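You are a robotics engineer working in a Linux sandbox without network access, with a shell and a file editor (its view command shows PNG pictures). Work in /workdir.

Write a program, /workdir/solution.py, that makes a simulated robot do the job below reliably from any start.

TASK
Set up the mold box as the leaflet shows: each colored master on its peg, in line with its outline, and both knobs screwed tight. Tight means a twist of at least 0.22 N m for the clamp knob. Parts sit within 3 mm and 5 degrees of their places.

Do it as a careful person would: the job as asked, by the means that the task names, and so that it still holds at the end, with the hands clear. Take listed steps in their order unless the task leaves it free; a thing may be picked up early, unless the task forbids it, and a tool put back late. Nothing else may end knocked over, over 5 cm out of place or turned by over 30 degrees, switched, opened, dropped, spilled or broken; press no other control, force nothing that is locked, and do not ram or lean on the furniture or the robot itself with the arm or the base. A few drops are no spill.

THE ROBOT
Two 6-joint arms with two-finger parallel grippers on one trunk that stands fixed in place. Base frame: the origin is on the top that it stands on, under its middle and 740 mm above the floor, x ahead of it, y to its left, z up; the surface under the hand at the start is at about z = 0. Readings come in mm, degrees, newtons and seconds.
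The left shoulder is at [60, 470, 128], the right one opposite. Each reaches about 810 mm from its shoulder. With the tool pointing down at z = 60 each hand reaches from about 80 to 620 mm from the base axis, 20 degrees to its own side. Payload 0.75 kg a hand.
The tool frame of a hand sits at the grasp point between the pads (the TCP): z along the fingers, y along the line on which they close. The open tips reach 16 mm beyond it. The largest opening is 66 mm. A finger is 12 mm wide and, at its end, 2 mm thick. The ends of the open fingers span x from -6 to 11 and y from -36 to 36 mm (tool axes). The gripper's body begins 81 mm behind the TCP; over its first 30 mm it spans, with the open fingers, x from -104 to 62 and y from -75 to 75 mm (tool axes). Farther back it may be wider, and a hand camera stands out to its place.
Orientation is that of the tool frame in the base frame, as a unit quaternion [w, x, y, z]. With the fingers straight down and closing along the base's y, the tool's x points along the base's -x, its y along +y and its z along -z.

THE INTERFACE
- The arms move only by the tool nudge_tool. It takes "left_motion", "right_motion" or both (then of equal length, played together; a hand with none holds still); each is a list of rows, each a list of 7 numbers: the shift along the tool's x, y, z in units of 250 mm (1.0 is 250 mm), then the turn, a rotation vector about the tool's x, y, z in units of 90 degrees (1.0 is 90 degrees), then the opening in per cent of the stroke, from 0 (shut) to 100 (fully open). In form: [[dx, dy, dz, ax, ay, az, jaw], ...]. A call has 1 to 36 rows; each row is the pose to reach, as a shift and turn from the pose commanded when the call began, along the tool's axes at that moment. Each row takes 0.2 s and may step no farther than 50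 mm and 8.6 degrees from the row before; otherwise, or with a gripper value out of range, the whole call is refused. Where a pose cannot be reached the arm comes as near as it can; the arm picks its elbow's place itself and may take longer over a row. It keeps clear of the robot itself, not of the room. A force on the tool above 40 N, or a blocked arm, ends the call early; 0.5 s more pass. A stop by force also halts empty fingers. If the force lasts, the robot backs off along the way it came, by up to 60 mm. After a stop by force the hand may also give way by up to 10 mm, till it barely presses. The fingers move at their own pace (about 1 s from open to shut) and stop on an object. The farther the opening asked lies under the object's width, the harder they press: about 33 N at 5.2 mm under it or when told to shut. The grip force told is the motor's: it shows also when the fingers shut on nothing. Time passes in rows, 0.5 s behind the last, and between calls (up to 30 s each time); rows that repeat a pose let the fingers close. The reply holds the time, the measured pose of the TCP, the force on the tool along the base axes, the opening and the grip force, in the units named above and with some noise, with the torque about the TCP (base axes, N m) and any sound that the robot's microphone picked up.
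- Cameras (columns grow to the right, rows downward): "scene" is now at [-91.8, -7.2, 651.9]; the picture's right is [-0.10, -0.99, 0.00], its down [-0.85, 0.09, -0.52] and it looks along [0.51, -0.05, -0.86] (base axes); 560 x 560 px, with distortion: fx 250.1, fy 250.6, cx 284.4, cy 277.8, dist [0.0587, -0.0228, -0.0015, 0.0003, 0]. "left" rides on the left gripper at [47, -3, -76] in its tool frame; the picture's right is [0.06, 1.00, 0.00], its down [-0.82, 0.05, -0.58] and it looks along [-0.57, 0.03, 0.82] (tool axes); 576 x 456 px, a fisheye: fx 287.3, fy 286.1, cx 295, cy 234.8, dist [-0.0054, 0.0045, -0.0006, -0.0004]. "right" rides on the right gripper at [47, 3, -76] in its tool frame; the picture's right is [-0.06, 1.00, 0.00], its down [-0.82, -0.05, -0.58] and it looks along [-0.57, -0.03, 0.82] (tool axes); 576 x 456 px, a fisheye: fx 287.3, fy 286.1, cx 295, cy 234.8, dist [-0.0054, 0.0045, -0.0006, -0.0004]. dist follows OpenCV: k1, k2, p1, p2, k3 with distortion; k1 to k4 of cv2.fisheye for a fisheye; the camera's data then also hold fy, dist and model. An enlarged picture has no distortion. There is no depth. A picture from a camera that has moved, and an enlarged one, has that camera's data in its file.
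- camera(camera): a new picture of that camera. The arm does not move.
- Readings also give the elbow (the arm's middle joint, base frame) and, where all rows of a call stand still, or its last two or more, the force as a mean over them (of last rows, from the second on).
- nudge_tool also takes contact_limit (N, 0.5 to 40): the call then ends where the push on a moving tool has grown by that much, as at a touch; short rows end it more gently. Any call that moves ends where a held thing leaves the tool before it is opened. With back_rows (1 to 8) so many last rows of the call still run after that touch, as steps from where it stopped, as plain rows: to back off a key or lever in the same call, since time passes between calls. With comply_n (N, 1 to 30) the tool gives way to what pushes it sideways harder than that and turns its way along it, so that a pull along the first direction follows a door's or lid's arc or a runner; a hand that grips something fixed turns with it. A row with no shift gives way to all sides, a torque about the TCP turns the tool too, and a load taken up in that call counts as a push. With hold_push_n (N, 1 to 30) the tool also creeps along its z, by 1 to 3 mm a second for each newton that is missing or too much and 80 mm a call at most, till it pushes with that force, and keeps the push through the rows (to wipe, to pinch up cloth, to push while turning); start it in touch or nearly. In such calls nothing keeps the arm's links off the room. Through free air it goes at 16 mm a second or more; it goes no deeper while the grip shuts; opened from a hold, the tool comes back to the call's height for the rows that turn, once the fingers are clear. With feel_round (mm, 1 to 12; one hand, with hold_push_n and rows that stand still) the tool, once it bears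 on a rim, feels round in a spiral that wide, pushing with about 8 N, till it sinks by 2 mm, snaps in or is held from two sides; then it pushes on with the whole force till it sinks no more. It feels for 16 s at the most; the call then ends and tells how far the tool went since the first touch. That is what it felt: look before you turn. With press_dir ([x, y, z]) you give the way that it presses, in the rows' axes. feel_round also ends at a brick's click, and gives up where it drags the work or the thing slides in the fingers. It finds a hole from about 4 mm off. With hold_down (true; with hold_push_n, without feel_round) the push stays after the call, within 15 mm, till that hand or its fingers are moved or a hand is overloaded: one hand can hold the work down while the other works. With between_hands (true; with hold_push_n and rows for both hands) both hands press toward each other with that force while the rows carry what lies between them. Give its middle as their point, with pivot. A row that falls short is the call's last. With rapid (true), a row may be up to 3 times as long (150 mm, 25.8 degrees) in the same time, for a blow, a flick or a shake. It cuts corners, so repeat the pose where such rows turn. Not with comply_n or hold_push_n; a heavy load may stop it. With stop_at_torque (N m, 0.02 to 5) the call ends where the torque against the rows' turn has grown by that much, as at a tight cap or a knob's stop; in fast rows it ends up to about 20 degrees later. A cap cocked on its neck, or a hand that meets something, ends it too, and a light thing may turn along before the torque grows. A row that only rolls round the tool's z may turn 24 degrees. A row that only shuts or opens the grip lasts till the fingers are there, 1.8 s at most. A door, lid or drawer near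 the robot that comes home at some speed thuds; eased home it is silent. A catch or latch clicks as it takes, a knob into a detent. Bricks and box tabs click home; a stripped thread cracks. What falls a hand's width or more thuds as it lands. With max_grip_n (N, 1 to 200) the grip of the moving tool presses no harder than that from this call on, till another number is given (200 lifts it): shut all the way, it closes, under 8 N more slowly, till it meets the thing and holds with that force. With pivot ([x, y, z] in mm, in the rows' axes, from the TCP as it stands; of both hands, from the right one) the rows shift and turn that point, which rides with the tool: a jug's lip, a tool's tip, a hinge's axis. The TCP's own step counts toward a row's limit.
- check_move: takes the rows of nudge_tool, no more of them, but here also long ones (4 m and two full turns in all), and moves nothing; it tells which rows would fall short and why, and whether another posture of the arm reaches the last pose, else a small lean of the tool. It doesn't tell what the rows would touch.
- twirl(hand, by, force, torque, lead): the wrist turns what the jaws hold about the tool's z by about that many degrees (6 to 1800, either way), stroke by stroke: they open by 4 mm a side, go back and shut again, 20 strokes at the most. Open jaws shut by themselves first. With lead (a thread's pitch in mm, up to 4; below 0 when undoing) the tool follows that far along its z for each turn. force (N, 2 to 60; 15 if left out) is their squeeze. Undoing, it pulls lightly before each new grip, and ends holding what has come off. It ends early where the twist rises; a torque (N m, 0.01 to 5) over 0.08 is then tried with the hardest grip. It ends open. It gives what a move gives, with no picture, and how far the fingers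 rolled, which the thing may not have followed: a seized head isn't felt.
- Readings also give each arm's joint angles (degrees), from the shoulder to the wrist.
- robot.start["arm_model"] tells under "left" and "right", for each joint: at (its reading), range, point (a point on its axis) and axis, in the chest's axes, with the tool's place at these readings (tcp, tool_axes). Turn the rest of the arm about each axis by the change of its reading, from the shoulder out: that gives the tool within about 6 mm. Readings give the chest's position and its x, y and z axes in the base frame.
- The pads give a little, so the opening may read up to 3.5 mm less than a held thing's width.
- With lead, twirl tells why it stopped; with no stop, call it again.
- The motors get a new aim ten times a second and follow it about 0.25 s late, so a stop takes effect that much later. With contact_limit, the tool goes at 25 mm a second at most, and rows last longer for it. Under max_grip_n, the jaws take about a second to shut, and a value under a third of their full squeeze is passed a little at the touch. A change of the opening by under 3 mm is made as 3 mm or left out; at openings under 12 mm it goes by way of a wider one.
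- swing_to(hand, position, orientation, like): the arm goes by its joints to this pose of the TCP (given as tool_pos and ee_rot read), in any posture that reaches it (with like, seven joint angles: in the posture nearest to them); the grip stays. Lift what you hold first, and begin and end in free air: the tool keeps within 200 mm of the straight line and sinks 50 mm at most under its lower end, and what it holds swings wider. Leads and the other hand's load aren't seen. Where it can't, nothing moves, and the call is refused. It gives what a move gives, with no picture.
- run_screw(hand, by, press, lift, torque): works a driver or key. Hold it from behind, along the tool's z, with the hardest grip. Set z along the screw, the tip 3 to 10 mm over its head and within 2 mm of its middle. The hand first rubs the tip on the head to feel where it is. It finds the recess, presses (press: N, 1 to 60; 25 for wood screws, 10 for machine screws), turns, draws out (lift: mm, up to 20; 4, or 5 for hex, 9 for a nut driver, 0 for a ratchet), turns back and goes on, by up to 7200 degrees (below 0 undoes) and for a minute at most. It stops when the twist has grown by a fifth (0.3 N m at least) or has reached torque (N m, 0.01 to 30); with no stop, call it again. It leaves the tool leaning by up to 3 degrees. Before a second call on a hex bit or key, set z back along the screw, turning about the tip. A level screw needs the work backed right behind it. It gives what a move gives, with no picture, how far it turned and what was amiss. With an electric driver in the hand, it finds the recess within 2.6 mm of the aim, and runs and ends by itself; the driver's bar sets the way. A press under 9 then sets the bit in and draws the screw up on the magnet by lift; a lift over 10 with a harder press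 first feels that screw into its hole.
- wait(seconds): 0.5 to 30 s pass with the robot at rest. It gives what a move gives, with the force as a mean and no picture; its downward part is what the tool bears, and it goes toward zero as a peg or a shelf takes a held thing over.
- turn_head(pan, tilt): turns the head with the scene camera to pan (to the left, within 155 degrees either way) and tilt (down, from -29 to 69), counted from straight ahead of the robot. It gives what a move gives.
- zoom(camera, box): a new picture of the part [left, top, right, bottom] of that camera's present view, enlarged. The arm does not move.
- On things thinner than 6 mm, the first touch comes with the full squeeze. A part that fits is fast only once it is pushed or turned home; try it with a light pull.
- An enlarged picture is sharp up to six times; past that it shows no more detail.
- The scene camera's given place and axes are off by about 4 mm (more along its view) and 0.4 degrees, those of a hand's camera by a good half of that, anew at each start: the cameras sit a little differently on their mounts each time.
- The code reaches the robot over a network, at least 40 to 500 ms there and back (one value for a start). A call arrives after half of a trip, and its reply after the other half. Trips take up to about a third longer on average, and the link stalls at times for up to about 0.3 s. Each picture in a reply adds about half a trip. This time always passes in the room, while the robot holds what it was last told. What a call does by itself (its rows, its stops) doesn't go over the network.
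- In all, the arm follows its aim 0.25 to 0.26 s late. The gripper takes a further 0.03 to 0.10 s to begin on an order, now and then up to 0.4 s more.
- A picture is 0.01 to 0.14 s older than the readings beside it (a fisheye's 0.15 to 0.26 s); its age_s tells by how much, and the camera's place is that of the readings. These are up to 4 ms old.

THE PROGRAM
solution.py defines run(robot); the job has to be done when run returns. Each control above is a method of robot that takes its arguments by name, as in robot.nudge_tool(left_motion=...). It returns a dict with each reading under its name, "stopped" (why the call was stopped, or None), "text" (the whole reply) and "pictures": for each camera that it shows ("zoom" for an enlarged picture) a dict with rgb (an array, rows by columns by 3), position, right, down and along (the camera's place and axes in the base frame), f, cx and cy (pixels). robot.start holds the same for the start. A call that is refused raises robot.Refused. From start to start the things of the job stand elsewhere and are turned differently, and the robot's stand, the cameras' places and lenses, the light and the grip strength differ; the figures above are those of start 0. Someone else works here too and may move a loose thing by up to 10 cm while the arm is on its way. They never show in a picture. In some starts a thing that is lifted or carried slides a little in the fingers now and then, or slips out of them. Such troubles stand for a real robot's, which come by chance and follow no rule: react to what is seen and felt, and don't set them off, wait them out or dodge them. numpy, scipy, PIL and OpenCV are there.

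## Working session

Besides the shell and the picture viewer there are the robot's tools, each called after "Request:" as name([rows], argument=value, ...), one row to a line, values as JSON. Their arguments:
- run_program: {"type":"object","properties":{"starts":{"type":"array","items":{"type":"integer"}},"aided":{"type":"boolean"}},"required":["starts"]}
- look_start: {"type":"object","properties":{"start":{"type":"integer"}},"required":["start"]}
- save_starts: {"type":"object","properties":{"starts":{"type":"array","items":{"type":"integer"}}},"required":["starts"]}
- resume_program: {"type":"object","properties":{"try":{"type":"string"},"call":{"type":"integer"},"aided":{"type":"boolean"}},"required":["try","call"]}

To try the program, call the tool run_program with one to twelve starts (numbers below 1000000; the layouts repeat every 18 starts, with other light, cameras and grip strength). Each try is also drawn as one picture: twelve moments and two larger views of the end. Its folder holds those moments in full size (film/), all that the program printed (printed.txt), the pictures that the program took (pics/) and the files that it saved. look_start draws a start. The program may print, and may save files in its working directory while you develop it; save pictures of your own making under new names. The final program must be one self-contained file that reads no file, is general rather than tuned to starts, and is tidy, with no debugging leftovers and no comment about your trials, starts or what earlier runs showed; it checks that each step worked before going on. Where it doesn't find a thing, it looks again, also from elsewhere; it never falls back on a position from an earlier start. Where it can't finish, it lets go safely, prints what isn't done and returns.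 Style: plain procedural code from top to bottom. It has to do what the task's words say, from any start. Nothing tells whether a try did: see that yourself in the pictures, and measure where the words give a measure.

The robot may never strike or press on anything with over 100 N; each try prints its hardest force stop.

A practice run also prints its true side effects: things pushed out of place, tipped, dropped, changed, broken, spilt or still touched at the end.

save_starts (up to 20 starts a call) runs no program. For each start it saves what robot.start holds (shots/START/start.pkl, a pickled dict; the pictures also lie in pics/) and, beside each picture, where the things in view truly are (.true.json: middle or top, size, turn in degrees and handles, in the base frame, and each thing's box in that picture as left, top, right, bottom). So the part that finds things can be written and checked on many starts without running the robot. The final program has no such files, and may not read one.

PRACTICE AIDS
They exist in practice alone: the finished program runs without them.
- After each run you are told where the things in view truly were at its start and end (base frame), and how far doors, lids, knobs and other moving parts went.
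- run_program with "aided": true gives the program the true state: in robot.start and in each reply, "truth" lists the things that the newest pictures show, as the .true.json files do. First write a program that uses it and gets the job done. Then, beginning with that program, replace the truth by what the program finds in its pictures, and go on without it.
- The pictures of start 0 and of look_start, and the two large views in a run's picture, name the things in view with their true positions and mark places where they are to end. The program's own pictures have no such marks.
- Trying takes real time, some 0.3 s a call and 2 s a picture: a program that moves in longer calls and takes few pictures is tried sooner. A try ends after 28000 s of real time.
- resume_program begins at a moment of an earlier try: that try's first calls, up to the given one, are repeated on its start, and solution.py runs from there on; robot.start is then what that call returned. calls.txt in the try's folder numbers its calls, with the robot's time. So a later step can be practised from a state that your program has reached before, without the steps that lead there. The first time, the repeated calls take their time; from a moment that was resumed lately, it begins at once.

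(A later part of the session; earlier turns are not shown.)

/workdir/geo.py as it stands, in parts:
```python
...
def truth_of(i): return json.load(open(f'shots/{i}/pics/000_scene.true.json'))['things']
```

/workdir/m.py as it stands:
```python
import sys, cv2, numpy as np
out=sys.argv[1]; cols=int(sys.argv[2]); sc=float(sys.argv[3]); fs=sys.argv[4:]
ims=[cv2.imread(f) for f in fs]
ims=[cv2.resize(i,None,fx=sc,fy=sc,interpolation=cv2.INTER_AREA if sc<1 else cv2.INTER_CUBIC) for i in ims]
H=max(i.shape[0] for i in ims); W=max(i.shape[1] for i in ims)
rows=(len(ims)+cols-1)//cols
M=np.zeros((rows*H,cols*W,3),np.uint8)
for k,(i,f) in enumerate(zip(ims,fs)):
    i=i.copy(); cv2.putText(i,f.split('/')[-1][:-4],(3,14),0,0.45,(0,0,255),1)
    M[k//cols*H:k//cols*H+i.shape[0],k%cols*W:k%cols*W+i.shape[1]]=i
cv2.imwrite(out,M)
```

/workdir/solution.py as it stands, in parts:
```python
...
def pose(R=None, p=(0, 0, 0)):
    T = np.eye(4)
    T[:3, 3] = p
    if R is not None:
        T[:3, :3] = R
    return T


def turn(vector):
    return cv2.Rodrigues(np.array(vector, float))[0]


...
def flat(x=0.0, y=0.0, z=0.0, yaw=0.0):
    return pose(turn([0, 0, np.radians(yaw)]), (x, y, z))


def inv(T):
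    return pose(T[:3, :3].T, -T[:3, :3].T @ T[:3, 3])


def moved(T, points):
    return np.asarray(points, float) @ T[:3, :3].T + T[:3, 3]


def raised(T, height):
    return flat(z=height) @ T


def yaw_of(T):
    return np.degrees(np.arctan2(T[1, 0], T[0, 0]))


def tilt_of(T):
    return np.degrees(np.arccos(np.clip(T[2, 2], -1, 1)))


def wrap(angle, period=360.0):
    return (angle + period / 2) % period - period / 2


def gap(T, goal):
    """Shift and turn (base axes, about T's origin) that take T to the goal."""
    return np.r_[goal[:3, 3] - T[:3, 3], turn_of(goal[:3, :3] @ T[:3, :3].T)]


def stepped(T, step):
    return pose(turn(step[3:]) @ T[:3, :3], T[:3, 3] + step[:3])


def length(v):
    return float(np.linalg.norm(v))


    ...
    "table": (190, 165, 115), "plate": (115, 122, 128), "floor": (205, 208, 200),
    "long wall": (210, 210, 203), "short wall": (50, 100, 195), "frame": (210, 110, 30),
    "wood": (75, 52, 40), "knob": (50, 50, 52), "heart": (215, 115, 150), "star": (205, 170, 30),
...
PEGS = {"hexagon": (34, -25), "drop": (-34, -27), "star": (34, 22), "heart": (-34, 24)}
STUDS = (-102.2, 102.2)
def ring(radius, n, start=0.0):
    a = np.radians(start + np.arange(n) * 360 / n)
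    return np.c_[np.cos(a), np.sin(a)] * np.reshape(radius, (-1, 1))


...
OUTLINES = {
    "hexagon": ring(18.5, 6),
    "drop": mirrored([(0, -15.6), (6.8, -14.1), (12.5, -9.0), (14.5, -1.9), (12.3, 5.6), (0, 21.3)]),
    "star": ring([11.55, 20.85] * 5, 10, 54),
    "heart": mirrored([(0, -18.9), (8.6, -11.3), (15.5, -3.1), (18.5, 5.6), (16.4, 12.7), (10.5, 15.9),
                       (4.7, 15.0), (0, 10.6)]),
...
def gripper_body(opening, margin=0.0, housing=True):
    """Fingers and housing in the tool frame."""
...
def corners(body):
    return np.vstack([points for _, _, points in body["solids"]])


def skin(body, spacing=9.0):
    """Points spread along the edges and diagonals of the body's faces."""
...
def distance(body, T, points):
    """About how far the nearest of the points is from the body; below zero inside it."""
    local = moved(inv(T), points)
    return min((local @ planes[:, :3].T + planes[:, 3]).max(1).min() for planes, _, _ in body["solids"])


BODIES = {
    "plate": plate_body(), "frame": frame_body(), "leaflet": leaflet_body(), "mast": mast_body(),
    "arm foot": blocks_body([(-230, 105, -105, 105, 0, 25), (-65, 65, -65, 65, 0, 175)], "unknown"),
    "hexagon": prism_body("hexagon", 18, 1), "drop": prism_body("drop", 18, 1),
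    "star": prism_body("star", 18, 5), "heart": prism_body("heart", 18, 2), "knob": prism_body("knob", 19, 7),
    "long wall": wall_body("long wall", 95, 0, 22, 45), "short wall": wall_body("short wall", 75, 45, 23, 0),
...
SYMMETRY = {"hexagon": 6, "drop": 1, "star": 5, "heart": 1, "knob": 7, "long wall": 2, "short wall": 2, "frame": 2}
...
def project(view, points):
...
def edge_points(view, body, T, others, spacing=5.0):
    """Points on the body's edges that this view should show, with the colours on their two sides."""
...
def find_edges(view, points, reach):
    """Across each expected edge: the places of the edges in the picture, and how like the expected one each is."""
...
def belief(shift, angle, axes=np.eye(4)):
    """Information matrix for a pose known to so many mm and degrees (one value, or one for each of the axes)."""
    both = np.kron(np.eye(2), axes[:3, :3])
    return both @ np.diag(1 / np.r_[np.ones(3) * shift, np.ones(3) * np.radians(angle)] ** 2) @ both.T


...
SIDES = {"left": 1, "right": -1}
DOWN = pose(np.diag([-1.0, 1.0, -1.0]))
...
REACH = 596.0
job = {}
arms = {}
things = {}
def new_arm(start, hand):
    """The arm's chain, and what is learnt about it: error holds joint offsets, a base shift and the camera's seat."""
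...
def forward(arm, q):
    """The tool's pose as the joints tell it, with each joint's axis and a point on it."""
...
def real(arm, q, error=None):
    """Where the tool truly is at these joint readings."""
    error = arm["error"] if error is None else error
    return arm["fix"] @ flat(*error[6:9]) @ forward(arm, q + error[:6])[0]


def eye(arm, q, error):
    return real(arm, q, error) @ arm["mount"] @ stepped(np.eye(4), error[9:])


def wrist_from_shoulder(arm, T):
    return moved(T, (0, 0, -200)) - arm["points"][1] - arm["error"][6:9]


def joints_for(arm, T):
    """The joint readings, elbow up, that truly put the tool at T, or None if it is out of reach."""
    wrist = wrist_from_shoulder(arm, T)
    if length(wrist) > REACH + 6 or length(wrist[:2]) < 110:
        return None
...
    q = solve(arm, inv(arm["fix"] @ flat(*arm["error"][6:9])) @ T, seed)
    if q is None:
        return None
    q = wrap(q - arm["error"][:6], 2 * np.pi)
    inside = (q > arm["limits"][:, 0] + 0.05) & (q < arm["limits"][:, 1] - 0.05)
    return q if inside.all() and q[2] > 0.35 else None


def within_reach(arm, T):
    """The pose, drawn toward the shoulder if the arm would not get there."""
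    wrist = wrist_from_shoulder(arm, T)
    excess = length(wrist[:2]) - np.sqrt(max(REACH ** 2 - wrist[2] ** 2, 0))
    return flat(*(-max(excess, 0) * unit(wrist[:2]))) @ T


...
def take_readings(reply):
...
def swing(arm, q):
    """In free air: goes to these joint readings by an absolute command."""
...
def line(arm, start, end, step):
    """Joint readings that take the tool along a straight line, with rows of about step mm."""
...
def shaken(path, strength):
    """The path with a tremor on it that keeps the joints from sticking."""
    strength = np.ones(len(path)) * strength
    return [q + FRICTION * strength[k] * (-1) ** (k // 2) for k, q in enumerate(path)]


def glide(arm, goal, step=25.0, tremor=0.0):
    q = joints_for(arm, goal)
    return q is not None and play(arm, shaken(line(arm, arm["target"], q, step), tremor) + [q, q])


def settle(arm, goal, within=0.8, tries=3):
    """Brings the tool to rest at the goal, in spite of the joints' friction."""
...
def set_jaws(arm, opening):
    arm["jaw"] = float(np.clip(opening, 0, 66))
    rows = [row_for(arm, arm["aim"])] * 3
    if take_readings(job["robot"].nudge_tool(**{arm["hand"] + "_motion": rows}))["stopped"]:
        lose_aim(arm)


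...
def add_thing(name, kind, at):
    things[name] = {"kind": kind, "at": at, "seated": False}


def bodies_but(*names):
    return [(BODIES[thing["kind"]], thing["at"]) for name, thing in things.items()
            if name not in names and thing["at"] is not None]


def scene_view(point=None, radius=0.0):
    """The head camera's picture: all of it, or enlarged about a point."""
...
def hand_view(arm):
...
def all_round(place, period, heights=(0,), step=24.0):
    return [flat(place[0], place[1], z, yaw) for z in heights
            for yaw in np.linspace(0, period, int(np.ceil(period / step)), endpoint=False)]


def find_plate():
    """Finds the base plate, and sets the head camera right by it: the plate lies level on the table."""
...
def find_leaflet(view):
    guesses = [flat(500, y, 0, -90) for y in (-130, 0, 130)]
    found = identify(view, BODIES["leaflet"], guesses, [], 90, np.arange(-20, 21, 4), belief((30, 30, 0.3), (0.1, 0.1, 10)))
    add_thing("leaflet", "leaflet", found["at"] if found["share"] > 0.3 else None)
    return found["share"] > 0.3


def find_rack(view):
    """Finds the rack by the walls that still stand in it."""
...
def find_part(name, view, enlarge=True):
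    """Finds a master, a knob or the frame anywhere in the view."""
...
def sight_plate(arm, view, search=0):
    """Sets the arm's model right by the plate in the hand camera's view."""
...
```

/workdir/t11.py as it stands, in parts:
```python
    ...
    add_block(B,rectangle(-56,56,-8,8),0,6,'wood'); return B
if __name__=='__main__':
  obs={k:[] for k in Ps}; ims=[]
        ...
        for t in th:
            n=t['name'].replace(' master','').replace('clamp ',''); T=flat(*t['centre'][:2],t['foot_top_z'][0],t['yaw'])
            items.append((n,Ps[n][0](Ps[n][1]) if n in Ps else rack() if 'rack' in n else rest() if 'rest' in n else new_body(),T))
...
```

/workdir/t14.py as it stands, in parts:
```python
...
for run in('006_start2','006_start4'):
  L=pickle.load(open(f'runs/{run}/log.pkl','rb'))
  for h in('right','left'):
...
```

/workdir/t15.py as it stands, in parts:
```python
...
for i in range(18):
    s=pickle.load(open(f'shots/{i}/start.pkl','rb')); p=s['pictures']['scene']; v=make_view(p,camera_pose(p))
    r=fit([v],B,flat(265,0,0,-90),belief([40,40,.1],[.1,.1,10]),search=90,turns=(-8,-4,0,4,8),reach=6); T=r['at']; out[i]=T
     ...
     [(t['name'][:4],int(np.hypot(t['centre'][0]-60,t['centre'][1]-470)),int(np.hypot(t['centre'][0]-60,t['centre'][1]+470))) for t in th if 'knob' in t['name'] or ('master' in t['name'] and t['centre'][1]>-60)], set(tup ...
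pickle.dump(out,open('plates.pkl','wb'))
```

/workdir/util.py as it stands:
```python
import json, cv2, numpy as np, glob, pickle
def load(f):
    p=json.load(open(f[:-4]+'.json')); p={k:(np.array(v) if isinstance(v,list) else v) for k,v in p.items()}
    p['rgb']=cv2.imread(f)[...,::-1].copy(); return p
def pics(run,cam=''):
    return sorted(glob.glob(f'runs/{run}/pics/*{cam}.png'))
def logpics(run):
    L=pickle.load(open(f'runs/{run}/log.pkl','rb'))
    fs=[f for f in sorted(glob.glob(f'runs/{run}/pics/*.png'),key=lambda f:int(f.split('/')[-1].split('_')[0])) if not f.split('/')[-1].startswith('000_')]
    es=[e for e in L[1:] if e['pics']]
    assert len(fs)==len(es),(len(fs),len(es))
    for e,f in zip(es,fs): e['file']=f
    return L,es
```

```bash
cd /workdir && python - <<'E'
s=open('src/d_arms.py').read()
s=s.replace('''    heading = np.degrees(np.arctan2(wrist[1], wrist[0]))
    seed = np.radians([-SIDES[arm["hand"]] * heading, 10, 90, 0, 80, wrap(heading - yaw_of(T @ DOWN))])
    seed[5] *= -np.sign(forward(arm, seed)[1][5, 2])
''','''    heading, side = np.degrees(np.arctan2(wrist[1], wrist[0])), SIDES[arm["hand"]]
    seed = np.radians([-side * heading, 10, 90, 0, 80, side * wrap(yaw_of(T @ DOWN) - heading)])
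''')
open('src/d_arms.py','w').write(s)
E
cat > src/f_plan.py <<'E'


# ---------------------------------------------------------------- planning grips and ways

# x and y of the place between the pads, height of the fingertips, direction of closing, width there
GRIPS = {
    "hexagon": [(0, 0, 3.5, 90, 32)],
    "drop": [(0, -1.5, 3.5, 0, 29), (0, -1.5, 3.5, 180, 29)],
    "star": [(0, 3.3, 3.5, 90, 35), (0, 3.3, 3.5, 270, 35)],
    "heart": [(0, 4, 3.5, 0, 37), (0, 4, 3.5, 180, 37), (0, -1.9, 3.5, 90, 34), (0, -1.9, 3.5, 270, 34)],
    "knob": [(0, 0, 4, 0, 33.5)],
    "long wall": [(-24, 0, 26, 90, 8)],
    "short wall": [(-22, 0, 19, 90, 8)],
    "frame": [(-10, 57.4, 0.5, 90, 14), (10, 57.4, 0.5, 270, 14)],
}
FLAT_SIDED = ("hexagon", "long wall", "short wall", "frame")
# how far above its seat a part first can touch something
ENTRY = {"hexagon": 9, "drop": 9, "star": 9, "heart": 9, "knob": 4, "long wall": 11, "short wall": 45, "frame": 22}
SKINS = {kind: skin(BODIES[kind]) for kind in GRIPS}
GRIPPERS = {opening: (gripper_body(opening), skin(gripper_body(opening))) for opening in range(0, 69, 2)}


def obstacles_but(*names):
    """The other things, each with the margin to keep from it, and all their corners."""
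    found = [(BODIES[thing["kind"]], thing["at"], 0 if thing["kind"] in (*GRIPS, "plate", "rack", "rest") else 8)
             for name, thing in things.items() if name not in names and thing["at"] is not None]
    return [(body, T, margin, moved(T, corners(body))) for body, T, margin in found]


def room(tool, opening, obstacles, load=None):
    """How near the gripper, with the points of its load, comes to the obstacles; 40 mm at most."""
    gripper, points = GRIPPERS[2 * int(np.ceil(opening / 2))]
    points = moved(tool, points if load is None else np.vstack([points, load]))
    low, high, nearest, tips = points.min(0) - 48, points.max(0) + 48, 40.0, []
    for body, T, margin, ends in obstacles:
        if (ends.max(0) > low).all() and (ends.min(0) < high).all():
            nearest = min(nearest, distance(body, T, points) - margin)
            tips.append(ends)
    return min(nearest, distance(gripper, tool, np.vstack(tips))) if tips else nearest


def grip_pose(grip, lean):
    """The tool's pose in the thing's frame; it leans about the line of closing."""
    x, y, tips, angle, _ = grip
    return flat(x, y, tips + 5 + 0.07 * abs(lean), angle - 90) @ DOWN @ pose(turn([0, np.radians(lean), 0])) @ flat(-3, 0, -11)


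def awkwardness(arm, tool, lift, opening, obstacles):
    q, above = joints_for(arm, tool), joints_for(arm, raised(tool, lift))
    if q is None or above is None or max(abs(q[5]), abs(above[5])) > np.radians(160):
        return np.inf
    space = min(room(raised(tool, height), opening, obstacles) for height in (5, lift))
    stretch = length(wrist_from_shoulder(arm, raised(tool, lift)))
    if space < 1.5 or stretch > REACH:
        return np.inf
    return (5 / space) ** 2 + (max(stretch - 530, 0) / 45) ** 2 + (q[5] / 2.6) ** 4


def easiest_turn(arm, kind, at, hold, lift, opening, obstacles):
    """Of the thing's equivalent poses, the one that the arm gets at most easily, with its cost."""
    poses = [at @ flat(yaw=360 * k / SYMMETRY[kind]) for k in range(SYMMETRY[kind])]
    costs = [awkwardness(arm, T @ hold, lift, opening, obstacles) for T in poses]
    return min(costs), poses[int(np.argmin(costs))]


def ways_to_take(name, at):
    """All ways to take the thing when it is at this pose, the easiest first."""
    kind, obstacles, ways = things[name]["kind"], obstacles_but(name), []
    for arm in arms.values():
        for grip in GRIPS[kind]:
            for lean in (0, -14, 14, -26, 26):
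                hold = grip_pose(grip, lean)
                for spare in (18, 9):
                    cost, turned = easiest_turn(arm, kind, at, hold, 30, grip[4] + spare, obstacles)
                    if cost < 3 or (cost < np.inf and spare == 9):
                        ways.append({"arm": arm, "hold": hold, "width": grip[4], "spare": spare, "from": turned,
                                     "cost": cost + (lean / 14) ** 2 * 0.7 + (18 - spare) / 6})
                        break
    return sorted(ways, key=lambda way: way["cost"])


def direct_way(name, ways, goal):
    """The easiest of the ways that also brings the thing to the goal, or None."""
    kind, obstacles, best = things[name]["kind"], obstacles_but(name), {"cost": np.inf}
    for way in ways:
        if way["cost"] < best["cost"]:
            cost, turned = easiest_turn(way["arm"], kind, goal, way["hold"], ENTRY[kind] + 10, way["width"] + 7, obstacles)
            if way["cost"] + 1.5 * cost < best["cost"]:
                best = dict(way, cost=way["cost"] + 1.5 * cost, to=turned)
    return best if best["cost"] < np.inf else None


def relay_way(name, ways, seat):
    """A way to a free place on the table from where the thing can be brought to its seat, or None."""
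    kind, obstacles, spots = things[name]["kind"], obstacles_but(name), []
    for x in range(80, 441, 20):
        for y in range(-240, 241, 30):
            for spot in all_round((x, y), 360 / SYMMETRY[kind], step=45):
                far = max(length(spot[:2, 3] - arm["points"][1, :2]) for arm in arms.values())
                if far < 590:
                    points = moved(spot, SKINS[kind][::6])
                    space = min(distance(body, T, points) - margin for body, T, margin, _ in obstacles)
                    spots.append(((25 / max(min(space, 45), 1)) ** 2 + (max(far - 520, 0) / 45) ** 2, spot))
    best = None
    for crowding, spot in sorted(spots, key=lambda entry: entry[0])[:40]:
        if crowding > 8 or (best and best["cost"] < crowding + 2.5):
            break
        first = direct_way(name, ways, spot)
        second = first and direct_way(name, ways_to_take(name, spot), seat)
        if second and (best is None or first["cost"] + second["cost"] + crowding < best["cost"]):
            best = dict(first, cost=first["cost"] + second["cost"] + crowding)
    return best


def travel(arm, goal):
    """Takes the tool over the other things to the goal, as low as is safe."""
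    end, start = joints_for(arm, goal), real(arm, arm["target"])
    if end is None:
        return False
    obstacles = obstacles_but(arm["load"])
    load = moved(arm["held"], SKINS[things[arm["load"]]["kind"]]) if arm["load"] else None
    step, best = 24.0 if arm["load"] else 36.0, (-np.inf, None)
    for rise, detour in [(rise, detour) for detour in (False, True) for rise in (0, 20, 40, 65, 100, 150)]:
        top = max(start[2, 3], goal[2, 3]) + rise
        stops = [joints_for(arm, within_reach(arm, raised(T, top - T[2, 3]))) for T in (start, goal)]
        if detour and stops[0] is not None and stops[1] is not None:
            middle = real(arm, (stops[0] + stops[1]) / 2)
            middle[:2, 3] = 270, (start[1, 3] + goal[1, 3]) / 2
            stops.insert(1, joints_for(arm, within_reach(arm, middle)))
        if any(q is None for q in stops):
            continue
        across = [q for a, b in zip(stops, stops[1:]) for q in line(arm, a, b, step)]
        space = min(room(real(arm, q), max(arm["jaw"], arm["width"]), obstacles, load) for q in across)
        if space - rise / 50 > best[0]:
            best = (space - rise / 50, line(arm, arm["target"], stops[0], step) + across + line(arm, stops[-1], end, step))
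        if space > 16:
            break
    return best[0] > 0 and play(arm, best[1] + [end, end])
E
cat > src/g_job.py <<'E'


# ---------------------------------------------------------------- handling

def rest_pose(arm):
    return flat(300, 400 * SIDES[arm["hand"]], 240) @ DOWN


def park(arm):
    if length(real(arm, arm["target"])[:3, 3] - rest_pose(arm)[:3, 3]) > 40:
        arm["fix"] = np.eye(4)
        travel(arm, rest_pose(arm))
    if arm["lost"]:
        swing(arm, arm["target"])


def make_room_for(arm):
    for other in arms.values():
        if other is not arm:
            park(other)


def calibrate(arm):
    """Looks at the plate from several sides to learn where the arm truly is."""
    side, middle, sighted = SIDES[arm["hand"]], things["plate"]["at"][:3, 3], 0
    make_room_for(arm)
    for x, y, z, yaw, roll, pitch in ((0, 50, 150, -30, 0, 0), (-30, 70, 140, -120, -12, 0), (10, 40, 130, -190, 0, 12),
                                      (-50, 20, 170, -80, 15, -10), (20, 60, 130, 10, 0, -14), (-20, 50, 130, 70, 10, 0)):
        tool = flat(*(middle + (x, y * side, z)), yaw * side) @ DOWN @ pose(turn(np.radians([roll * side, pitch, 0])))
        if travel(arm, within_reach(arm, tool)):
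            sighted += sight_plate(arm, hand_view(arm), search=35 if sighted < 3 else 10)
    return sighted >= 3


def sight_thing(arm, name):
    """Takes the pose of a thing that lies about where expected from the hand camera."""
    thing, view = things[name], hand_view(arm)
    known = belief((8, 8, 2), (0.8, 0.8, 8))
    found = fit([view], BODIES[thing["kind"]], thing["at"], known, bodies_but(name), search=13, turns=(-12, -6, 0, 6, 12))
    if found["share"] > 0.4 and found["number"] > 20:
        thing["at"] = found["at"]
        return True
    return False


def holding(arm):
    return arm["width"] > 3


def sight_load(arm, views):
    """Measures how the held thing sits in the fingers."""
    tool, kind = real(arm, arm["q"]), things[arm["load"]]["kind"]
    known = belief((1.5, 1.5, 0.8), (0.5, 1.0, 0.6 if kind in FLAT_SIDED else 5), tool)
    found = fit(views, BODIES[kind], tool @ arm["held"], known, bodies_but(arm["load"]), search=6, turns=(-8, -4, 0, 4, 8))
    if found["share"] > 0.3 and found["number"] > 20:
        arm["held"] = inv(tool) @ found["at"]
        return True
    return False


def let_go(arm, spare=7.0, rise=40.0):
    """Opens the fingers a little and draws them up out of the way."""
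    if arm["load"]:
        things[arm["load"]]["at"] = real(arm, arm["q"]) @ arm["held"]
    set_jaws(arm, arm["width"] + 2 + spare)
    arm["load"] = None
    glide(arm, within_reach(arm, raised(real(arm, arm["target"]), rise)), 5, 1.1)


def pick(name, way):
    """Looks at the thing from close by, grips it and lifts it."""
    arm, thing, hold = way["arm"], things[name], way["hold"]
    make_room_for(arm)
    arm.update(fix=np.eye(4), jaw=way["width"] + way["spare"])
    thing["at"] = way["from"]
    height = 45 if thing["kind"] in OUTLINES else 75
    if not travel(arm, within_reach(arm, raised(thing["at"] @ hold, height))):
        return False
    if not sight_thing(arm, name):
        thing["doubtful"] = True
        return False
    tool = thing["at"] @ hold
    clear = corners(BODIES[thing["kind"]])[:, 2].max() - moved(hold, (3, 0, 16))[2] + 8
    if not (settle(arm, raised(tool, clear), 1.5) and glide(arm, tool, 3, 1.15)):
        return False
    set_jaws(arm, 0)
    if not -6 < arm["width"] - way["width"] < 3:
        let_go(arm, 16)
        return False
    off = gap(np.eye(4), inv(tool) @ real(arm, arm["q"])) * (1, 0, 1, 0, 1, thing["kind"] not in FLAT_SIDED)
    arm.update(load=name, held=inv(hold @ stepped(np.eye(4), off)))
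    thing.update(slot=None, seated=False)
    return glide(arm, raised(tool, 30), 4, 1.1)


def set_down(arm, spot):
    """Stands the held thing on the table."""
    if not (sight_load(arm, [hand_view(arm)]) and travel(arm, raised(spot, 25) @ inv(arm["held"]))):
        return False
    settle(arm, raised(spot, 12) @ inv(arm["held"]), 2)
    glide(arm, raised(spot, -5) @ inv(arm["held"]), 2, 1.1)
    let_go(arm, 12)
    return True


def line_up(arm, hover):
    """Holds the load just over its place, going by the plate and the load in the same pictures."""
    kind = things[arm["load"]]["kind"]
    for _ in range(3):
        views = [hand_view(arm)]
        if not holding(arm) or not sight_plate(arm, views[0]):
            return False
        if kind not in OUTLINES:
            views.append(scene_view(hover[:3, 3], 140))
        if not sight_load(arm, views):
            return False
        off = gap(real(arm, arm["q"]) @ arm["held"], hover)
        if length(off[:2]) < 0.6 and length(off[3:]) < 0.01:
            break
        if not settle(arm, hover @ inv(arm["held"]), 0.6, 4):
            return False
        if length(off[:2]) < 2.5 and length(off[3:]) < 0.02:
            break
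    return True


def press_home(arm, seat):
    """Lowers the load onto its seat with a light push, feeling round where it sticks; gives the height left."""
    def height():
        return (real(arm, arm["q"]) @ arm["held"])[2, 3] - seat[2, 3]

    left, stuck = height(), 0
    while left > 1.5 and stuck < 3:
        goal = raised(seat, max(left - (7 if stuck else 13), -6))
        turns = np.linspace(0, 1, 29)[1:]
        spiral = [flat(*(0.5 + stuck) * np.sin(np.pi * t) * ring(1, 1, 1080 * t)[0]) for t in turns] if stuck else []
        path = [joints_for(arm, shift @ goal @ inv(arm["held"])) for shift in [np.eye(4)] + spiral]
        if any(q is None for q in path):
            break
        if not play(arm, shaken(line(arm, arm["target"], path[0], 1.8) + path + [path[-1]] * 2, 1.2) + [path[-1]]):
            break
        stuck = 0 if height() < left - 3 else stuck + 1
        left = height()
    return left


def put(arm, seat):
    """Brings the held thing to its seat and lets it go there."""
    kind = things[arm["load"]]["kind"]
    hover = raised(seat, ENTRY[kind] + 7)
    if not travel(arm, within_reach(arm, raised(hover, 8) @ inv(arm["held"]))):
        return False
    for _ in range(3):
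        if not line_up(arm, hover):
            return False
        if press_home(arm, seat) < 3:
            let_go(arm)
            return True
        glide(arm, hover @ inv(arm["held"]), 4, 1.2)
    return False


def sits_right(arm, name, seat):
    """Looks whether the thing is on its seat."""
    thing, views = things[name], [hand_view(arm)]
    sight_plate(arm, views[0])
    if thing["kind"] not in OUTLINES:
        views.append(scene_view(seat[:3, 3], 140))
    found = fit(views, BODIES[thing["kind"]], thing["at"], belief((2, 2, 3), (1.5, 1.5, 5)), bodies_but(name),
                search=5, turns=(-8, -4, 0, 4, 8))
    if found["share"] < 0.3:
        thing["doubtful"] = True
        return False
    off = gap(found["at"], seat)
    thing["at"] = found["at"]
    thing["seated"] = length(off[:2]) < 2.2 and abs(off[2]) < 3 and tilt_of(found["at"]) < 4 and abs(off[5]) < np.radians(2.5)
    return thing["seated"]


def look_again(name):
    """Looks for a thing that is not where it was."""
    for arm in arms.values():
        park(arm)
    thing = things[name]
    thing["doubtful"] = not (find_rack(scene_view()) if thing.get("slot") is not None else find_part(name, scene_view()))
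    return not thing["doubtful"]


def bring(name, seat):
    """Gets one part onto its seat, by way of the other hand where one alone does not reach."""
    thing = things[name]
    for _ in range(7):
        if (thing.get("doubtful") or thing["at"] is None) and not look_again(name):
            continue
        ways = ways_to_take(name, thing["at"])
        way = direct_way(name, ways, seat)
        relay = relay_way(name, ways, seat) if way is None or way["cost"] > 8 else None
        if relay and (way is None or relay["cost"] + 4 < way["cost"]):
            if pick(name, relay):
                set_down(relay["arm"], relay["to"])
        elif way and pick(name, way) and put(way["arm"], way["to"]) and sits_right(way["arm"], name, way["to"]):
            return True
        if any(arm["load"] for arm in arms.values()):
            return False
    return False


def survey():
    add_thing("mast", "mast", np.eye(4))
    for hand, arm in arms.items():
        add_thing(hand + " foot", "arm foot", flat(*arm["points"][0, :2]))
    if not find_plate():
        return False
    view = scene_view()
    find_leaflet(view)
    add_thing("rack", "rack", None)
    for name, y in (("short wall 1", -63), ("long wall 1", -21), ("short wall 2", 21), ("long wall 2", 63)):
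        add_thing(name, name[:-2], None)
        things[name]["slot"] = flat(0, y, 6)
    find_rack(view)
    for name in ("frame", *PEGS, "knob 1", "knob 2"):
        add_thing(name, name.split()[0], None)
        find_part(name, view)
    add_thing("rest", "rest", None if things["frame"]["at"] is None else raised(things["frame"]["at"], -14))
    return True


def begin(robot):
    things.clear()
    job.update({"robot": robot, "scene fix": np.eye(4)})
    arms.update({hand: new_arm(robot.start, hand) for hand in SIDES})
    take_readings(robot.start)
    for arm in arms.values():
        swing(arm, joints_for(arm, rest_pose(arm)))


def seats():
    plate = things["plate"]["at"]
    steps = [(kind, plate @ flat(*peg, 16)) for kind, peg in PEGS.items()]
    steps += [("long wall 2", plate @ flat(0, 54.5, 10)), ("long wall 1", plate @ flat(0, -54.5, 10))]
    steps += [("short wall 2", plate @ flat(74.5, 0, 10, 90)), ("short wall 1", plate @ flat(-74.5, 0, 10, 90))]
    return steps + [("frame", plate @ flat(0, 0, 55))]
E
cat > src/z_dev.py <<'E'


# ================================================================ DEV
import pickle, time, sys, traceback, os
np.set_printoptions(precision=1, suppress=True, linewidth=200)
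LOG = []; FITS = []; TRACE = []
DEG = np.array([1, 1, 1, 57.3, 57.3, 57.3])
def say(*a):
    TRACE.append(f'[{len(LOG)}] ' + ' '.join(str(x) for x in a))
class Rec:
    def __init__(s, robot):
        s.robot = robot; s.start = robot.start; s.Refused = robot.Refused
    def __getattr__(s, name):
        def call(**k):
            try:
                r = getattr(s.robot, name)(**k)
            except s.Refused as e:
                LOG.append((name, k, str(e))); say('REFUSED', name, e); raise
            LOG.append((name, k, r))
            if r.get('stopped') or 'out of reach' in r['text']: say('STOP', name, r.get('stopped'), r['text'][:200].replace('\n', ' '))
            return r
        return call
def traced(name, show):
    f = globals()[name]
    def g(*a, **k):
        t = time.process_time(); r = f(*a, **k)
        say(name, show(r, *a, **k), '(%.1fs)' % (time.process_time() - t) if time.process_time() - t > 1.5 else '')
        return r
    globals()[name] = g
_fit = fit
def fit(views, body, guess, known, others=(), **k):
    r = _fit(views, body, guess, known, others, **k)
    caller = sys._getframe(1).f_code.co_name
    FITS.append((len(LOG), caller, [dict(v) for v in views], body, r['at'], list(others), r['share'], guess))
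    if caller not in ('<listcomp>', 'identify'): say('  fit#%d' % (len(FITS) - 1), caller, '%.2f' % r['share'], r['number'], gap(guess, r['at']) * DEG)
    return r
def xy(T): return None if T is None else np.r_[T[:3, 3], yaw_of(T)]
def wayinfo(w): return None if w is None else (w['arm']['hand'], round(float(w['cost']), 1), 'lean', round(float(tilt_of(w['hold'] @ DOWN))), 'toolyaw', round(float(yaw_of(w['to'] @ w['hold'] @ DOWN))), w['spare'], xy(w['to']))
traced('identify', lambda r, *a, **k: ('%.2f' % r['share'], r['number'], xy(r.get('at'))))
traced('find_part', lambda r, name, *a, **k: (name, r))
traced('relay_way', lambda r, *a: wayinfo(r))
traced('pick', lambda r, name, way: (name, r, wayinfo(way), way['arm']['width']))
traced('travel', lambda r, arm, goal: (r, arm['hand'], goal[:3, 3], gap(real(arm, arm['q']), goal)[:3]))
traced('settle', lambda r, arm, goal, *a: (r, gap(real(arm, arm['q']), goal) * DEG, np.degrees(arm['bias']) * 10))
traced('press_home', lambda r, arm, seat: ('%.1f' % r, gap(seat, real(arm, arm['q']) @ arm['held']) * DEG))
traced('sits_right', lambda r, arm, name, seat: (name, r, gap(seat, things[name]['at']) * DEG))
traced('calibrate', lambda r, arm: (r, arm['error'] * np.r_[[57.3] * 6, [1] * 6, [57.3] * 3]))
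for _n in ('put', 'set_down', 'look_again', 'bring'):
    traced(_n, lambda r, *a: (a[0] if isinstance(a[0], str) else '', r))
_play = play
def play(arm, path, **k):
    r = _play(arm, path, **k)
    if sys._getframe(1).f_code.co_name == 'press_home':
        L = LOG[-1][2]; seat = sys._getframe(1).f_locals['seat']
        say('  push', len(path), gap(seat, real(arm, arm['q']) @ arm['held']) * DEG, 'F', np.array(L[arm['hand'] + '_force']), 'w', arm['width'])
    return r
def save_state(tag):
    pickle.dump((len(LOG), {k: v for k, v in job.items() if k != 'robot'}, arms, things), open(f'state_{tag}.pkl', 'wb'))
    say('STATE', tag)
def run(robot):
    r = Rec(robot)
    try:
        dev_main(r)
    except Exception:
        say(traceback.format_exc()); print(traceback.format_exc()[-600:])
    finally:
        if not getattr(robot, 'replay', False):
            pickle.dump((robot.start, LOG), open('log.pkl', 'wb'))
            open('trace.txt', 'w').write('\n'.join(TRACE) + '\n')
E
cat > main1.py <<'E'
def dev_main(robot):
    begin(robot)
    survey()
    for n,t in things.items(): say(n, xy(t['at']))
    print([n for n,t in things.items() if t['at'] is None])
E
cat > build.sh <<'E'
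#!/bin/bash
cd /workdir; cat src/[a-y]_*.py src/z_dev.py $1 > solution.py; python -m py_compile solution.py
E
chmod +x build.sh; ./build.sh main1.py
cat > t19.py <<'E'
from geo import *
import time
# offline: blobs and planner on truth layouts
P=pickle.load(open('plates.pkl','rb'))
for i in range(18):
    s=pickle.load(open(f'shots/{i}/start.pkl','rb')); things.clear()
    for h in SIDES: arms[h]=new_arm(s,h)
    add_thing("mast", "mast", np.eye(4))
    for hand, arm in arms.items(): add_thing(hand + " foot", "arm foot", flat(*arm["points"][0, :2]))
    add_thing('plate','plate',P[i]); cnt={}
    for t in sorted(truth_of(i),key=lambda t:t['centre'][0]):
        k=t['name'].replace(' master','').replace('clamp ','').replace('wall rack','rack').replace('frame rest','rest'); n=k
        if k in('knob','long wall','short wall'): cnt[k]=cnt.get(k,0)+1; n=f'{k} {cnt[k]}'
        add_thing(n,k,flat(*t['centre'][:2],t['foot_top_z'][0],t['yaw'])@flat(0,-96.5*(k=='leaflet')))
    ks=sorted(['knob 1','knob 2'],key=lambda n:-things[n]['at'][1,3])
    out=[]; t0=time.time()
    for n,seat in seats()+[(k,P[i]@flat(x,0,73)) for k,x in zip(ks,STUDS)]:
        ways=ways_to_take(n,things[n]['at']); w=direct_way(n,ways,seat); f=lambda w:'-' if w is None else '%s%d/%.0f'%(w['arm']['hand'][0],round(tilt_of(w['hold']@DOWN)),w['cost'])
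        o=n[:2]+n[-1]*n[-1].isdigit()+':'+f(w)
        if w is None or w['cost']>8:
            r=relay_way(n,ways,seat); o+='>'+f(r)+('' if r is None else '(%d,%d)'%tuple(r['to'][:2,3]))
        out.append(o); things[n]['at']=seat
    print(i,' '.join(out),'%.0fs'%(time.time()-t0))
E
python t19.py
```

```text
0 he:r0/1 dr:r14/2 st:r0/1 he:r0/2 lo2:l0/1 lo1:l0/1 sh2:l14/3 sh1:l14/2 fr:r0/1 kn1:l0/0 kn2:l14/2 2s
1 he:r0/1 dr:r0/1 st:l14/3 he:r0/1 lo2:l14/2 lo1:l0/1 sh2:->l0/2(120,-30) sh1:l14/2 fr:r0/1 kn1:l0/0 kn2:r14/1 3s
2 he:r0/1 dr:r14/4 st:r14/2 he:r26/7 lo2:l0/1 lo1:l0/1 sh2:l14/2 sh1:l14/2 fr:r0/3 kn2:l0/0 kn1:l14/1 2s
3 he:r0/1 dr:l0/1 st:r0/1 he:r0/2 lo2:l14/2 lo1:l0/1 sh2:->l0/2(120,-30) sh1:l14/2 fr:r0/1 kn2:l0/0 kn1:r14/2 2s
4 he:r0/1 dr:r14/4 st:l0/1 he:r26/6 lo2:l0/1 lo1:l0/1 sh2:l14/2 sh1:l14/2 fr:r0/3 kn2:l14/1 kn1:l14/1 2s
5 he:r0/1 dr:r0/1 st:r0/1 he:r14/2 lo2:l0/1 lo1:l0/1 sh2:l14/4 sh1:l14/2 fr:r0/1 kn1:l0/0 kn2:l26/3 2s
6 he:r0/1 dr:r0/1 st:l26/3 he:r0/1 lo2:l14/2 lo1:l0/1 sh2:->l0/2(100,-30) sh1:l14/2 fr:r0/1 kn1:l0/0 kn2:r14/1 3s
7 he:r0/1 dr:->- st:r0/1 he:r0/1 lo2:l14/2 lo1:l0/1 sh2:->l0/2(120,-30) sh1:l14/2 fr:r0/1 kn2:l0/0 kn1:r14/1 3s
8 he:r0/1 dr:r14/3 st:l0/1 he:r26/5 lo2:l0/1 lo1:l0/1 sh2:l14/2 sh1:l14/2 fr:r0/2 kn1:l14/1 kn2:l14/2 2s
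9 he:r0/1 dr:r0/1 st:r0/1 he:r0/1 lo2:l0/1 lo1:l0/1 sh2:l14/4 sh1:l0/2 fr:r0/1 kn1:l0/0 kn2:l14/3 2s
10 he:r0/1 dr:l0/1 st:r0/1 he:r14/2 lo2:l0/1 lo1:l0/1 sh2:l14/4 sh1:l14/2 fr:r0/1 kn1:l0/0 kn2:l14/4 2s
11 he:r0/1 dr:r14/2 st:r0/1 he:r14/2 lo2:l14/3 lo1:l14/2 sh2:->l0/2(100,30) sh1:l14/2 fr:r0/1 kn1:l0/0 kn2:r14/1 2s
12 he:l14/1 dr:l0/1 st:r14/1 he:r26/6 lo2:l0/1 lo1:l0/1 sh2:l14/2 sh1:l14/2 fr:r0/2 kn2:l0/0 kn1:l14/1 2s
13 he:r0/1 dr:r14/7 st:l0/1 he:r26/6 lo2:l0/1 lo1:l0/1 sh2:l14/2 sh1:l26/7 fr:r14/2 kn2:l14/1 kn1:l14/2 2s
14 he:r0/1 dr:r0/1 st:r0/1 he:r0/1 lo2:l14/2 lo1:l0/1 sh2:->l0/2(120,-30) sh1:l0/2 fr:r0/1 kn2:l0/0 kn1:r14/2 2s
15 he:l14/1 dr:r14/4 st:r14/1 he:r26/7 lo2:l0/1 lo1:l0/1 sh2:l14/2 sh1:l14/2 fr:r14/2 kn2:l0/1 kn1:r14/1 2s
16 he:r0/1 dr:r0/2 st:r0/1 he:r0/1 lo2:l14/2 lo1:l0/1 sh2:->l0/2(120,-30) sh1:l14/2 fr:r0/1 kn1:l0/0 kn2:r14/4 2s
17 he:r0/1 dr:r0/1 st:r0/1 he:r0/2 lo2:l0/1 lo1:l0/1 sh2:l14/4 sh1:l14/2 fr:r0/1 kn2:l0/0 kn1:r0/0 2s
```

```bash
cd /workdir && python - <<'E'
s=open('src/f_plan.py').read()
s=s.replace('''(0, -1.5, 3.5, 180, 29)],''','''(0, -1.5, 3.5, 180, 29), (0, 2.9, 3.5, 90, 37), (0, 2.9, 3.5, 270, 37)],''')
open('src/f_plan.py','w').write(s)
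E
python t19.py | cut -c1-48 | sed -n '3p;8p;14p'; ./build.sh main1.py
```

```text
2 he:r0/1 dr:r14/2 st:r14/2 he:r26/7 lo2:l0/1 lo
7 he:r0/1 dr:->r26/4(120,-60) st:r0/1 he:r0/1 lo
13 he:r0/1 dr:r14/5 st:l0/1 he:r26/6 lo2:l0/1 lo
```

Request:
run_program(starts=[1,3,7,15])

```text
start 1: the program ran to its end; ended at 23 s after 13 calls; force stops 0; side effects: none; picture: runs/009_start1/film.png
truly, at the start (base frame, mm): heart master middle [434.0, -225.0, 9.0], turned -168.0 degrees; star master middle [412.0, 60.0, 9.0], turned 134.0 degrees; drop master middle [453.0, -392.0, 9.0], turned -67.0 degrees; hexagon master middle [388.0, -161.0, 9.0], turned -48.0 degrees; long wall middle [181.0, 248.0, 29.0], turned -79.0 degrees; short wall middle [139.0, 240.0, 29.0], turned -79.0 degrees; long wall middle [263.0, 264.0, 29.0], turned -79.0 degrees; short wall middle [222.0, 256.0, 29.0], turned -79.0 degrees; clamp frame middle [193.0, -262.0, 18.0], turned -120.0 degrees; clamp knob middle [439.0, -53.0, 10.0], turned 154.0 degrees; clamp knob middle [407.0, 194.0, 10.0], turned 122.0 degrees; frame rest middle [193.0, -262.0, 7.0], turned -120.0 degrees; wall rack middle [201.0, 252.0, 9.0], turned -79.0 degrees; leaflet middle [603.0, -82.0, 133.0], turned -87.0 degrees
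truly, at the end (base frame, mm): heart master middle [434.0, -225.0, 9.0], turned -168.0 degrees; star master middle [412.0, 60.0, 9.0], turned 134.0 degrees; drop master middle [453.0, -392.0, 9.0], turned -67.0 degrees; hexagon master middle [388.0, -161.0, 9.0], turned -48.0 degrees; long wall middle [181.0, 248.0, 29.0], turned -79.0 degrees; short wall middle [139.0, 240.0, 29.0], turned -79.0 degrees; long wall middle [263.0, 264.0, 29.0], turned -79.0 degrees; short wall middle [222.0, 256.0, 29.0], turned -79.0 degrees; clamp frame middle [193.0, -262.0, 18.0], turned -120.0 degrees; clamp knob middle [439.0, -53.0, 10.0], turned 154.0 degrees; clamp knob middle [407.0, 194.0, 10.0], turned 122.0 degrees; frame rest middle [193.0, -262.0, 7.0], turned -120.0 degrees; wall rack middle [201.0, 252.0, 9.0], turned -79.0 degrees
[]

start 3: the program ran to its end; ended at 38 s after 17 calls; force stops 0; side effects: none; picture: runs/009_start3/film.png
truly, at the start (base frame, mm): heart master middle [488.0, -389.0, 9.0], turned 92.0 degrees; star master middle [43.0, -212.0, 9.0], turned 35.0 degrees; drop master middle [159.0, -20.0, 9.0], turned -134.0 degrees; hexagon master middle [153.0, -155.0, 9.0], turned -119.0 degrees; long wall middle [145.0, 236.0, 29.0], turned -104.0 degrees; short wall middle [104.0, 246.0, 29.0], turned -104.0 degrees; long wall middle [227.0, 215.0, 29.0], turned -104.0 degrees; short wall middle [186.0, 226.0, 29.0], turned -104.0 degrees; clamp frame middle [333.0, -321.0, 18.0], turned -80.0 degrees; clamp knob middle [479.0, 308.0, 10.0], turned -64.0 degrees; clamp knob middle [446.0, 0.0, 10.0], turned 17.0 degrees; frame rest middle [333.0, -321.0, 7.0], turned -80.0 degrees; wall rack middle [166.0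, 231.0, 9.0], turned -104.0 degrees; leaflet middle [627.0, -88.0, 133.0], turned -84.0 degrees
truly, at the end (base frame, mm): heart master middle [488.0, -389.0, 9.0], turned 92.0 degrees; star master middle [43.0, -212.0, 9.0], turned 35.0 degrees; drop master middle [159.0, -20.0, 9.0], turned -134.0 degrees; hexagon master middle [153.0, -155.0, 9.0], turned -119.0 degrees; long wall middle [145.0, 236.0, 29.0], turned -104.0 degrees; short wall middle [104.0, 246.0, 29.0], turned -104.0 degrees; long wall middle [227.0, 215.0, 29.0], turned -104.0 degrees; short wall middle [186.0, 226.0, 29.0], turned -104.0 degrees; clamp frame middle [333.0, -321.0, 18.0], turned -80.0 degrees; clamp knob middle [479.0, 308.0, 10.0], turned -64.0 degrees; clamp knob middle [446.0, 0.0, 10.0], turned 17.0 degrees; frame rest middle [333.0, -321.0, 7.0], turned -80.0 degrees; wall rack middle [166.0, 231.0, 9.0], turned -104.0 degrees
['frame', 'rest']

start 7: the program ran to its end; ended at 30 s after 15 calls; force stops 0; side effects: none; picture: runs/009_start7/film.png
truly, at the start (base frame, mm): heart master middle [377.0, -383.0, 9.0], turned 53.0 degrees; star master middle [117.0, 4.0, 9.0], turned 70.0 degrees; drop master middle [542.0, -391.0, 9.0], turned -68.0 degrees; hexagon master middle [410.0, -131.0, 9.0], turned -54.0 degrees; long wall middle [252.0, 271.0, 29.0], turned -96.0 degrees; short wall middle [211.0, 276.0, 29.0], turned -96.0 degrees; long wall middle [336.0, 262.0, 29.0], turned -96.0 degrees; short wall middle [294.0, 267.0, 29.0], turned -96.0 degrees; clamp frame middle [186.0, -281.0, 18.0], turned -72.0 degrees; clamp knob middle [479.0, 345.0, 10.0], turned 27.0 degrees; clamp knob middle [146.0, 109.0, 10.0], turned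 167.0 degrees; leaflet middle [571.0, -120.0, 133.0], turned -89.0 degrees; frame rest middle [186.0, -281.0, 7.0], turned -72.0 degrees; wall rack middle [273.0, 269.0, 9.0], turned -96.0 degrees
truly, at the end (base frame, mm): heart master middle [377.0, -383.0, 9.0], turned 53.0 degrees; star master middle [117.0, 4.0, 9.0], turned 70.0 degrees; drop master middle [542.0, -391.0, 9.0], turned -68.0 degrees; hexagon master middle [410.0, -131.0, 9.0], turned -54.0 degrees; long wall middle [252.0, 271.0, 29.0], turned -96.0 degrees; short wall middle [211.0, 276.0, 29.0], turned -96.0 degrees; long wall middle [336.0, 262.0, 29.0], turned -96.0 degrees; short wall middle [294.0, 267.0, 29.0], turned -96.0 degrees; clamp frame middle [186.0, -281.0, 18.0], turned -72.0 degrees; clamp knob middle [479.0, 345.0, 10.0], turned 27.0 degrees; clamp knob middle [146.0, 109.0, 10.0], turned 167.0 degrees; wall rack middle [273.0, 269.0, 9.0], turned -96.0 degrees; frame rest middle [186.0, -281.0, 7.0], turned -72.0 degrees; leaflet middle [571.0, -120.0, 133.0], turned -89.0 degrees
['frame', 'rest']

start 15: the program ran to its end; ended at 24 s after 15 calls; force stops 0; side effects: none; picture: runs/009_start15/film.png
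truly, at the start (base frame, mm): heart master middle [436.0, -98.0, 9.0], turned 157.0 degrees; star master middle [419.0, -171.0, 9.0], turned 131.0 degrees; drop master middle [352.0, -385.0, 9.0], turned 46.0 degrees; hexagon master middle [85.0, -17.0, 9.0], turned -131.0 degrees; long wall middle [331.0, 359.0, 29.0], turned -96.0 degrees; short wall middle [290.0, 363.0, 29.0], turned -96.0 degrees; long wall middle [415.0, 351.0, 29.0], turned -96.0 degrees; short wall middle [373.0, 355.0, 29.0], turned -96.0 degrees; clamp frame middle [306.0, -213.0, 18.0], turned -89.0 degrees; clamp knob middle [162.0, 82.0, 10.0], turned -2.0 degrees; clamp knob middle [553.0, 398.0, 10.0], turned -119.0 degrees; frame rest middle [306.0, -213.0, 7.0], turned -89.0 degrees; wall rack middle [352.0, 357.0, 9.0], turned -96.0 degrees; leaflet middle [609.0, 101.0, 133.0], turned -82.0 degrees
truly, at the end (base frame, mm): heart master middle [436.0, -98.0, 9.0], turned 157.0 degrees; star master middle [419.0, -171.0, 9.0], turned 131.0 degrees; drop master middle [352.0, -385.0, 9.0], turned 46.0 degrees; hexagon master middle [85.0, -17.0, 9.0], turned -131.0 degrees; long wall middle [331.0, 359.0, 29.0], turned -96.0 degrees; short wall middle [290.0, 363.0, 29.0], turned -96.0 degrees; long wall middle [415.0, 351.0, 29.0], turned -96.0 degrees; short wall middle [373.0, 355.0, 29.0], turned -96.0 degrees; clamp frame middle [306.0, -213.0, 18.0], turned -89.0 degrees; clamp knob middle [162.0, 82.0, 10.0], turned -2.0 degrees; clamp knob middle [553.0, 398.0, 10.0], turned -119.0 degrees; wall rack middle [352.0, 357.0, 9.0], turned -96.0 degrees; frame rest middle [306.0, -213.0, 7.0], turned -89.0 degrees
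[]
```

```bash
cd /workdir && cat > replay.py <<'E'
"""python replay.py RUN [main.py]: runs the run's own solution (or the current source with that main) on the logged replies."""
import sys, pickle, glob, json, numpy as np, cv2
run_dir='/workdir/runs/'+sys.argv[1]
if len(sys.argv)>2 and sys.argv[2].endswith('.py'): code=''.join(open(f).read() for f in sorted(glob.glob('/workdir/src/[a-z]_*.py')))+open(sys.argv[2]).read()
else: code=open(run_dir+'/solution.py').read()
exec(code)
class Done(BaseException): pass
class Replay:
    replay=True
    class Refused(Exception): pass
    def __init__(s,upto=10**9): s.start,s.log=pickle.load(open(run_dir+'/log.pkl','rb')); s.k=0; s.upto=upto
    def __getattr__(s,name):
        def call(**k):
            if s.k>=min(len(s.log),s.upto): raise Done()
            n,a,r=s.log[s.k]
            if n!=name: print('diverged at',s.k,n,name); raise Done()
            s.k+=1
            if isinstance(r,str): raise s.Refused(r)
            return r
        return call
save_state=lambda tag:None
def replay(upto=10**9):
    try: run(Replay(upto))
    except Done: pass
def overlay(view,body,T,others=(),scale=1):
    im=cv2.resize(view['rgb'],None,fx=scale,fy=scale,interpolation=cv2.INTER_CUBIC)
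    pts=edge_points(view,body,T,list(others))
    if len(pts['edge']):
        place,like=find_edges(view,pts,3); ok=((like>.2)&(abs(place)<1.3)).any(1)
        for p,o in zip(pts['pixel'],ok): cv2.circle(im,tuple(np.round(((p+.5)*scale-.5)*16).astype(int)),18,(0,255,0) if o else (255,0,0),-1,cv2.LINE_AA,4)
    return im
def tile(ims,cols,out='/workdir/pics/a.png'):
    H=max(i.shape[0] for i in ims); W=max(i.shape[1] for i in ims); M=np.zeros(((len(ims)+cols-1)//cols*H,cols*W,3),'u1')
    for k,i in enumerate(ims): M[k//cols*H:k//cols*H+i.shape[0],k%cols*W:k%cols*W+i.shape[1]]=i
    cv2.imwrite(out,M[...,::-1])
def show(ids,cols=3,crop=None,scale=1):
    ims=[]
    for k in ids:
        n,caller,views,body,T,others,share,guess=FITS[k]
        for v in views:
            im=overlay(v,body,T,others,scale)
            if crop:
                c=np.clip(project(v,moved(T,corners(body).mean(0)))*scale,crop,np.array(im.shape[1::-1])-crop).astype(int); im=im[c[1]-crop:c[1]+crop,c[0]-crop:c[0]+crop].copy()
            cv2.putText(im,'%d %s %.2f'%(k,caller,share),(3,14),0,.5,(255,0,255),1); ims.append(im)
    tile(ims,cols)
if __name__=='__main__':
    rest=[a for a in sys.argv[2:] if not a.endswith('.py')]
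    exec(rest[0] if rest else 'replay(); print("\\n".join(TRACE))')
E
cat runs/009_start3/trace.txt; grep -v identify runs/009_start7/trace.txt | tail -16; grep identify runs/009_start{1,7,15}/trace.txt | cut -c5-90
```

```text
cat: runs/009_start3/trace.txt: No such file or directory
grep: runs/009_start7/trace.txt: No such file or directory
grep: runs/009_start1/trace.txt: No such file or directory
grep: runs/009_start7/trace.txt: No such file or directory
grep: runs/009_start15/trace.txt: No such file or directory
```

```bash
cd /workdir && ls -la runs/009_start3 runs/008_start0; cat runs/009_start3/printed.txt
```

```text
runs/008_start0:
total 1244
drwxr-xr-x  4 agent agent   4096 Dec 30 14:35 .
drwxr-xr-x 14 agent agent   4096 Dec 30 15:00 ..
-rw-r--r--  1 agent agent   1540 Jan  1  1970 calls.txt
drwxr-xr-x  2 agent agent   4096 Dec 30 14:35 film
-rw-r--r--  1 agent agent 977856 Jan  1  1970 film.png
-rw-r--r--  1 agent agent 265389 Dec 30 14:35 log.pkl
drwxr-xr-x  2 agent agent   4096 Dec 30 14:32 pics
-rw-r--r--  1 agent agent      0 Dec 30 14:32 printed.txt
-rw-r--r--  1 agent agent   4517 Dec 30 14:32 solution.py

runs/009_start3:
total 912
drwxr-xr-x  4 agent agent   4096 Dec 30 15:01 .
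drwxr-xr-x 14 agent agent   4096 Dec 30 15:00 ..
-rw-r--r--  1 agent agent    252 Jan  1  1970 calls.txt
drwxr-xr-x  2 agent agent   4096 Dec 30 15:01 film
-rw-r--r--  1 agent agent 845657 Jan  1  1970 film.png
drwxr-xr-x  2 agent agent   4096 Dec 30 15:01 pics
-rw-r--r--  1 agent agent     18 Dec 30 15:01 printed.txt
-rw-r--r--  1 agent agent  58485 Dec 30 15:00 solution.py
['frame', 'rest']
```

```bash
cd /workdir && python - <<'E'
s=open('src/z_dev.py').read()
s=s.replace("if not getattr(robot, 'replay', False):","if type(robot).__name__ != 'Replay':")
s=s.replace("pickle.dump((robot.start, LOG), open('log.pkl', 'wb'))","""bare = lambda r: r if isinstance(r, str) else dict(r, pictures={c: dict(p, rgb=None) for c, p in r['pictures'].items()})
            pickle.dump((bare(robot.start), [(n, k, bare(r)) for n, k, r in LOG]), open('log.pkl', 'wb'))""")
open('src/z_dev.py','w').write(s)
s=open('replay.py').read()
s=s.replace("s.k=0; s.upto=upto\n","""s.k=0; s.upto=upto; s.files=sorted((f for f in glob.glob(run_dir+'/pics/*.png') if not f.split('/')[-1].startswith('000_')),key=lambda f:int(f.split('/')[-1].split('_')[0])); s.f=0
""")
s=s.replace("            return r\n","""            for p in r['pictures'].values(): p['rgb']=cv2.imread(s.files[s.f])[...,::-1].copy(); s.f+=1
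            return r
""")
open('replay.py','w').write(s)
E
ls runs/009_start3/pics/*.png | xargs -n1 basename | tr '\n' ' '; python m.py pics/a.png 4 0.55 runs/009_start3/pics/00[5-9]*.png runs/009_start3/pics/01[0-2]*.png
```

```text
000_left.png 000_right.png 000_scene.png 003_scene.png 004_zoom.png 005_scene.png 006_zoom.png 007_zoom.png 009_zoom.png 011_zoom.png 012_zoom.png 014_zoom.png 015_zoom.png 016_zoom.png 017_zoom.png 018_zoom.png 020_zoom.png 021_zoom.png 
```

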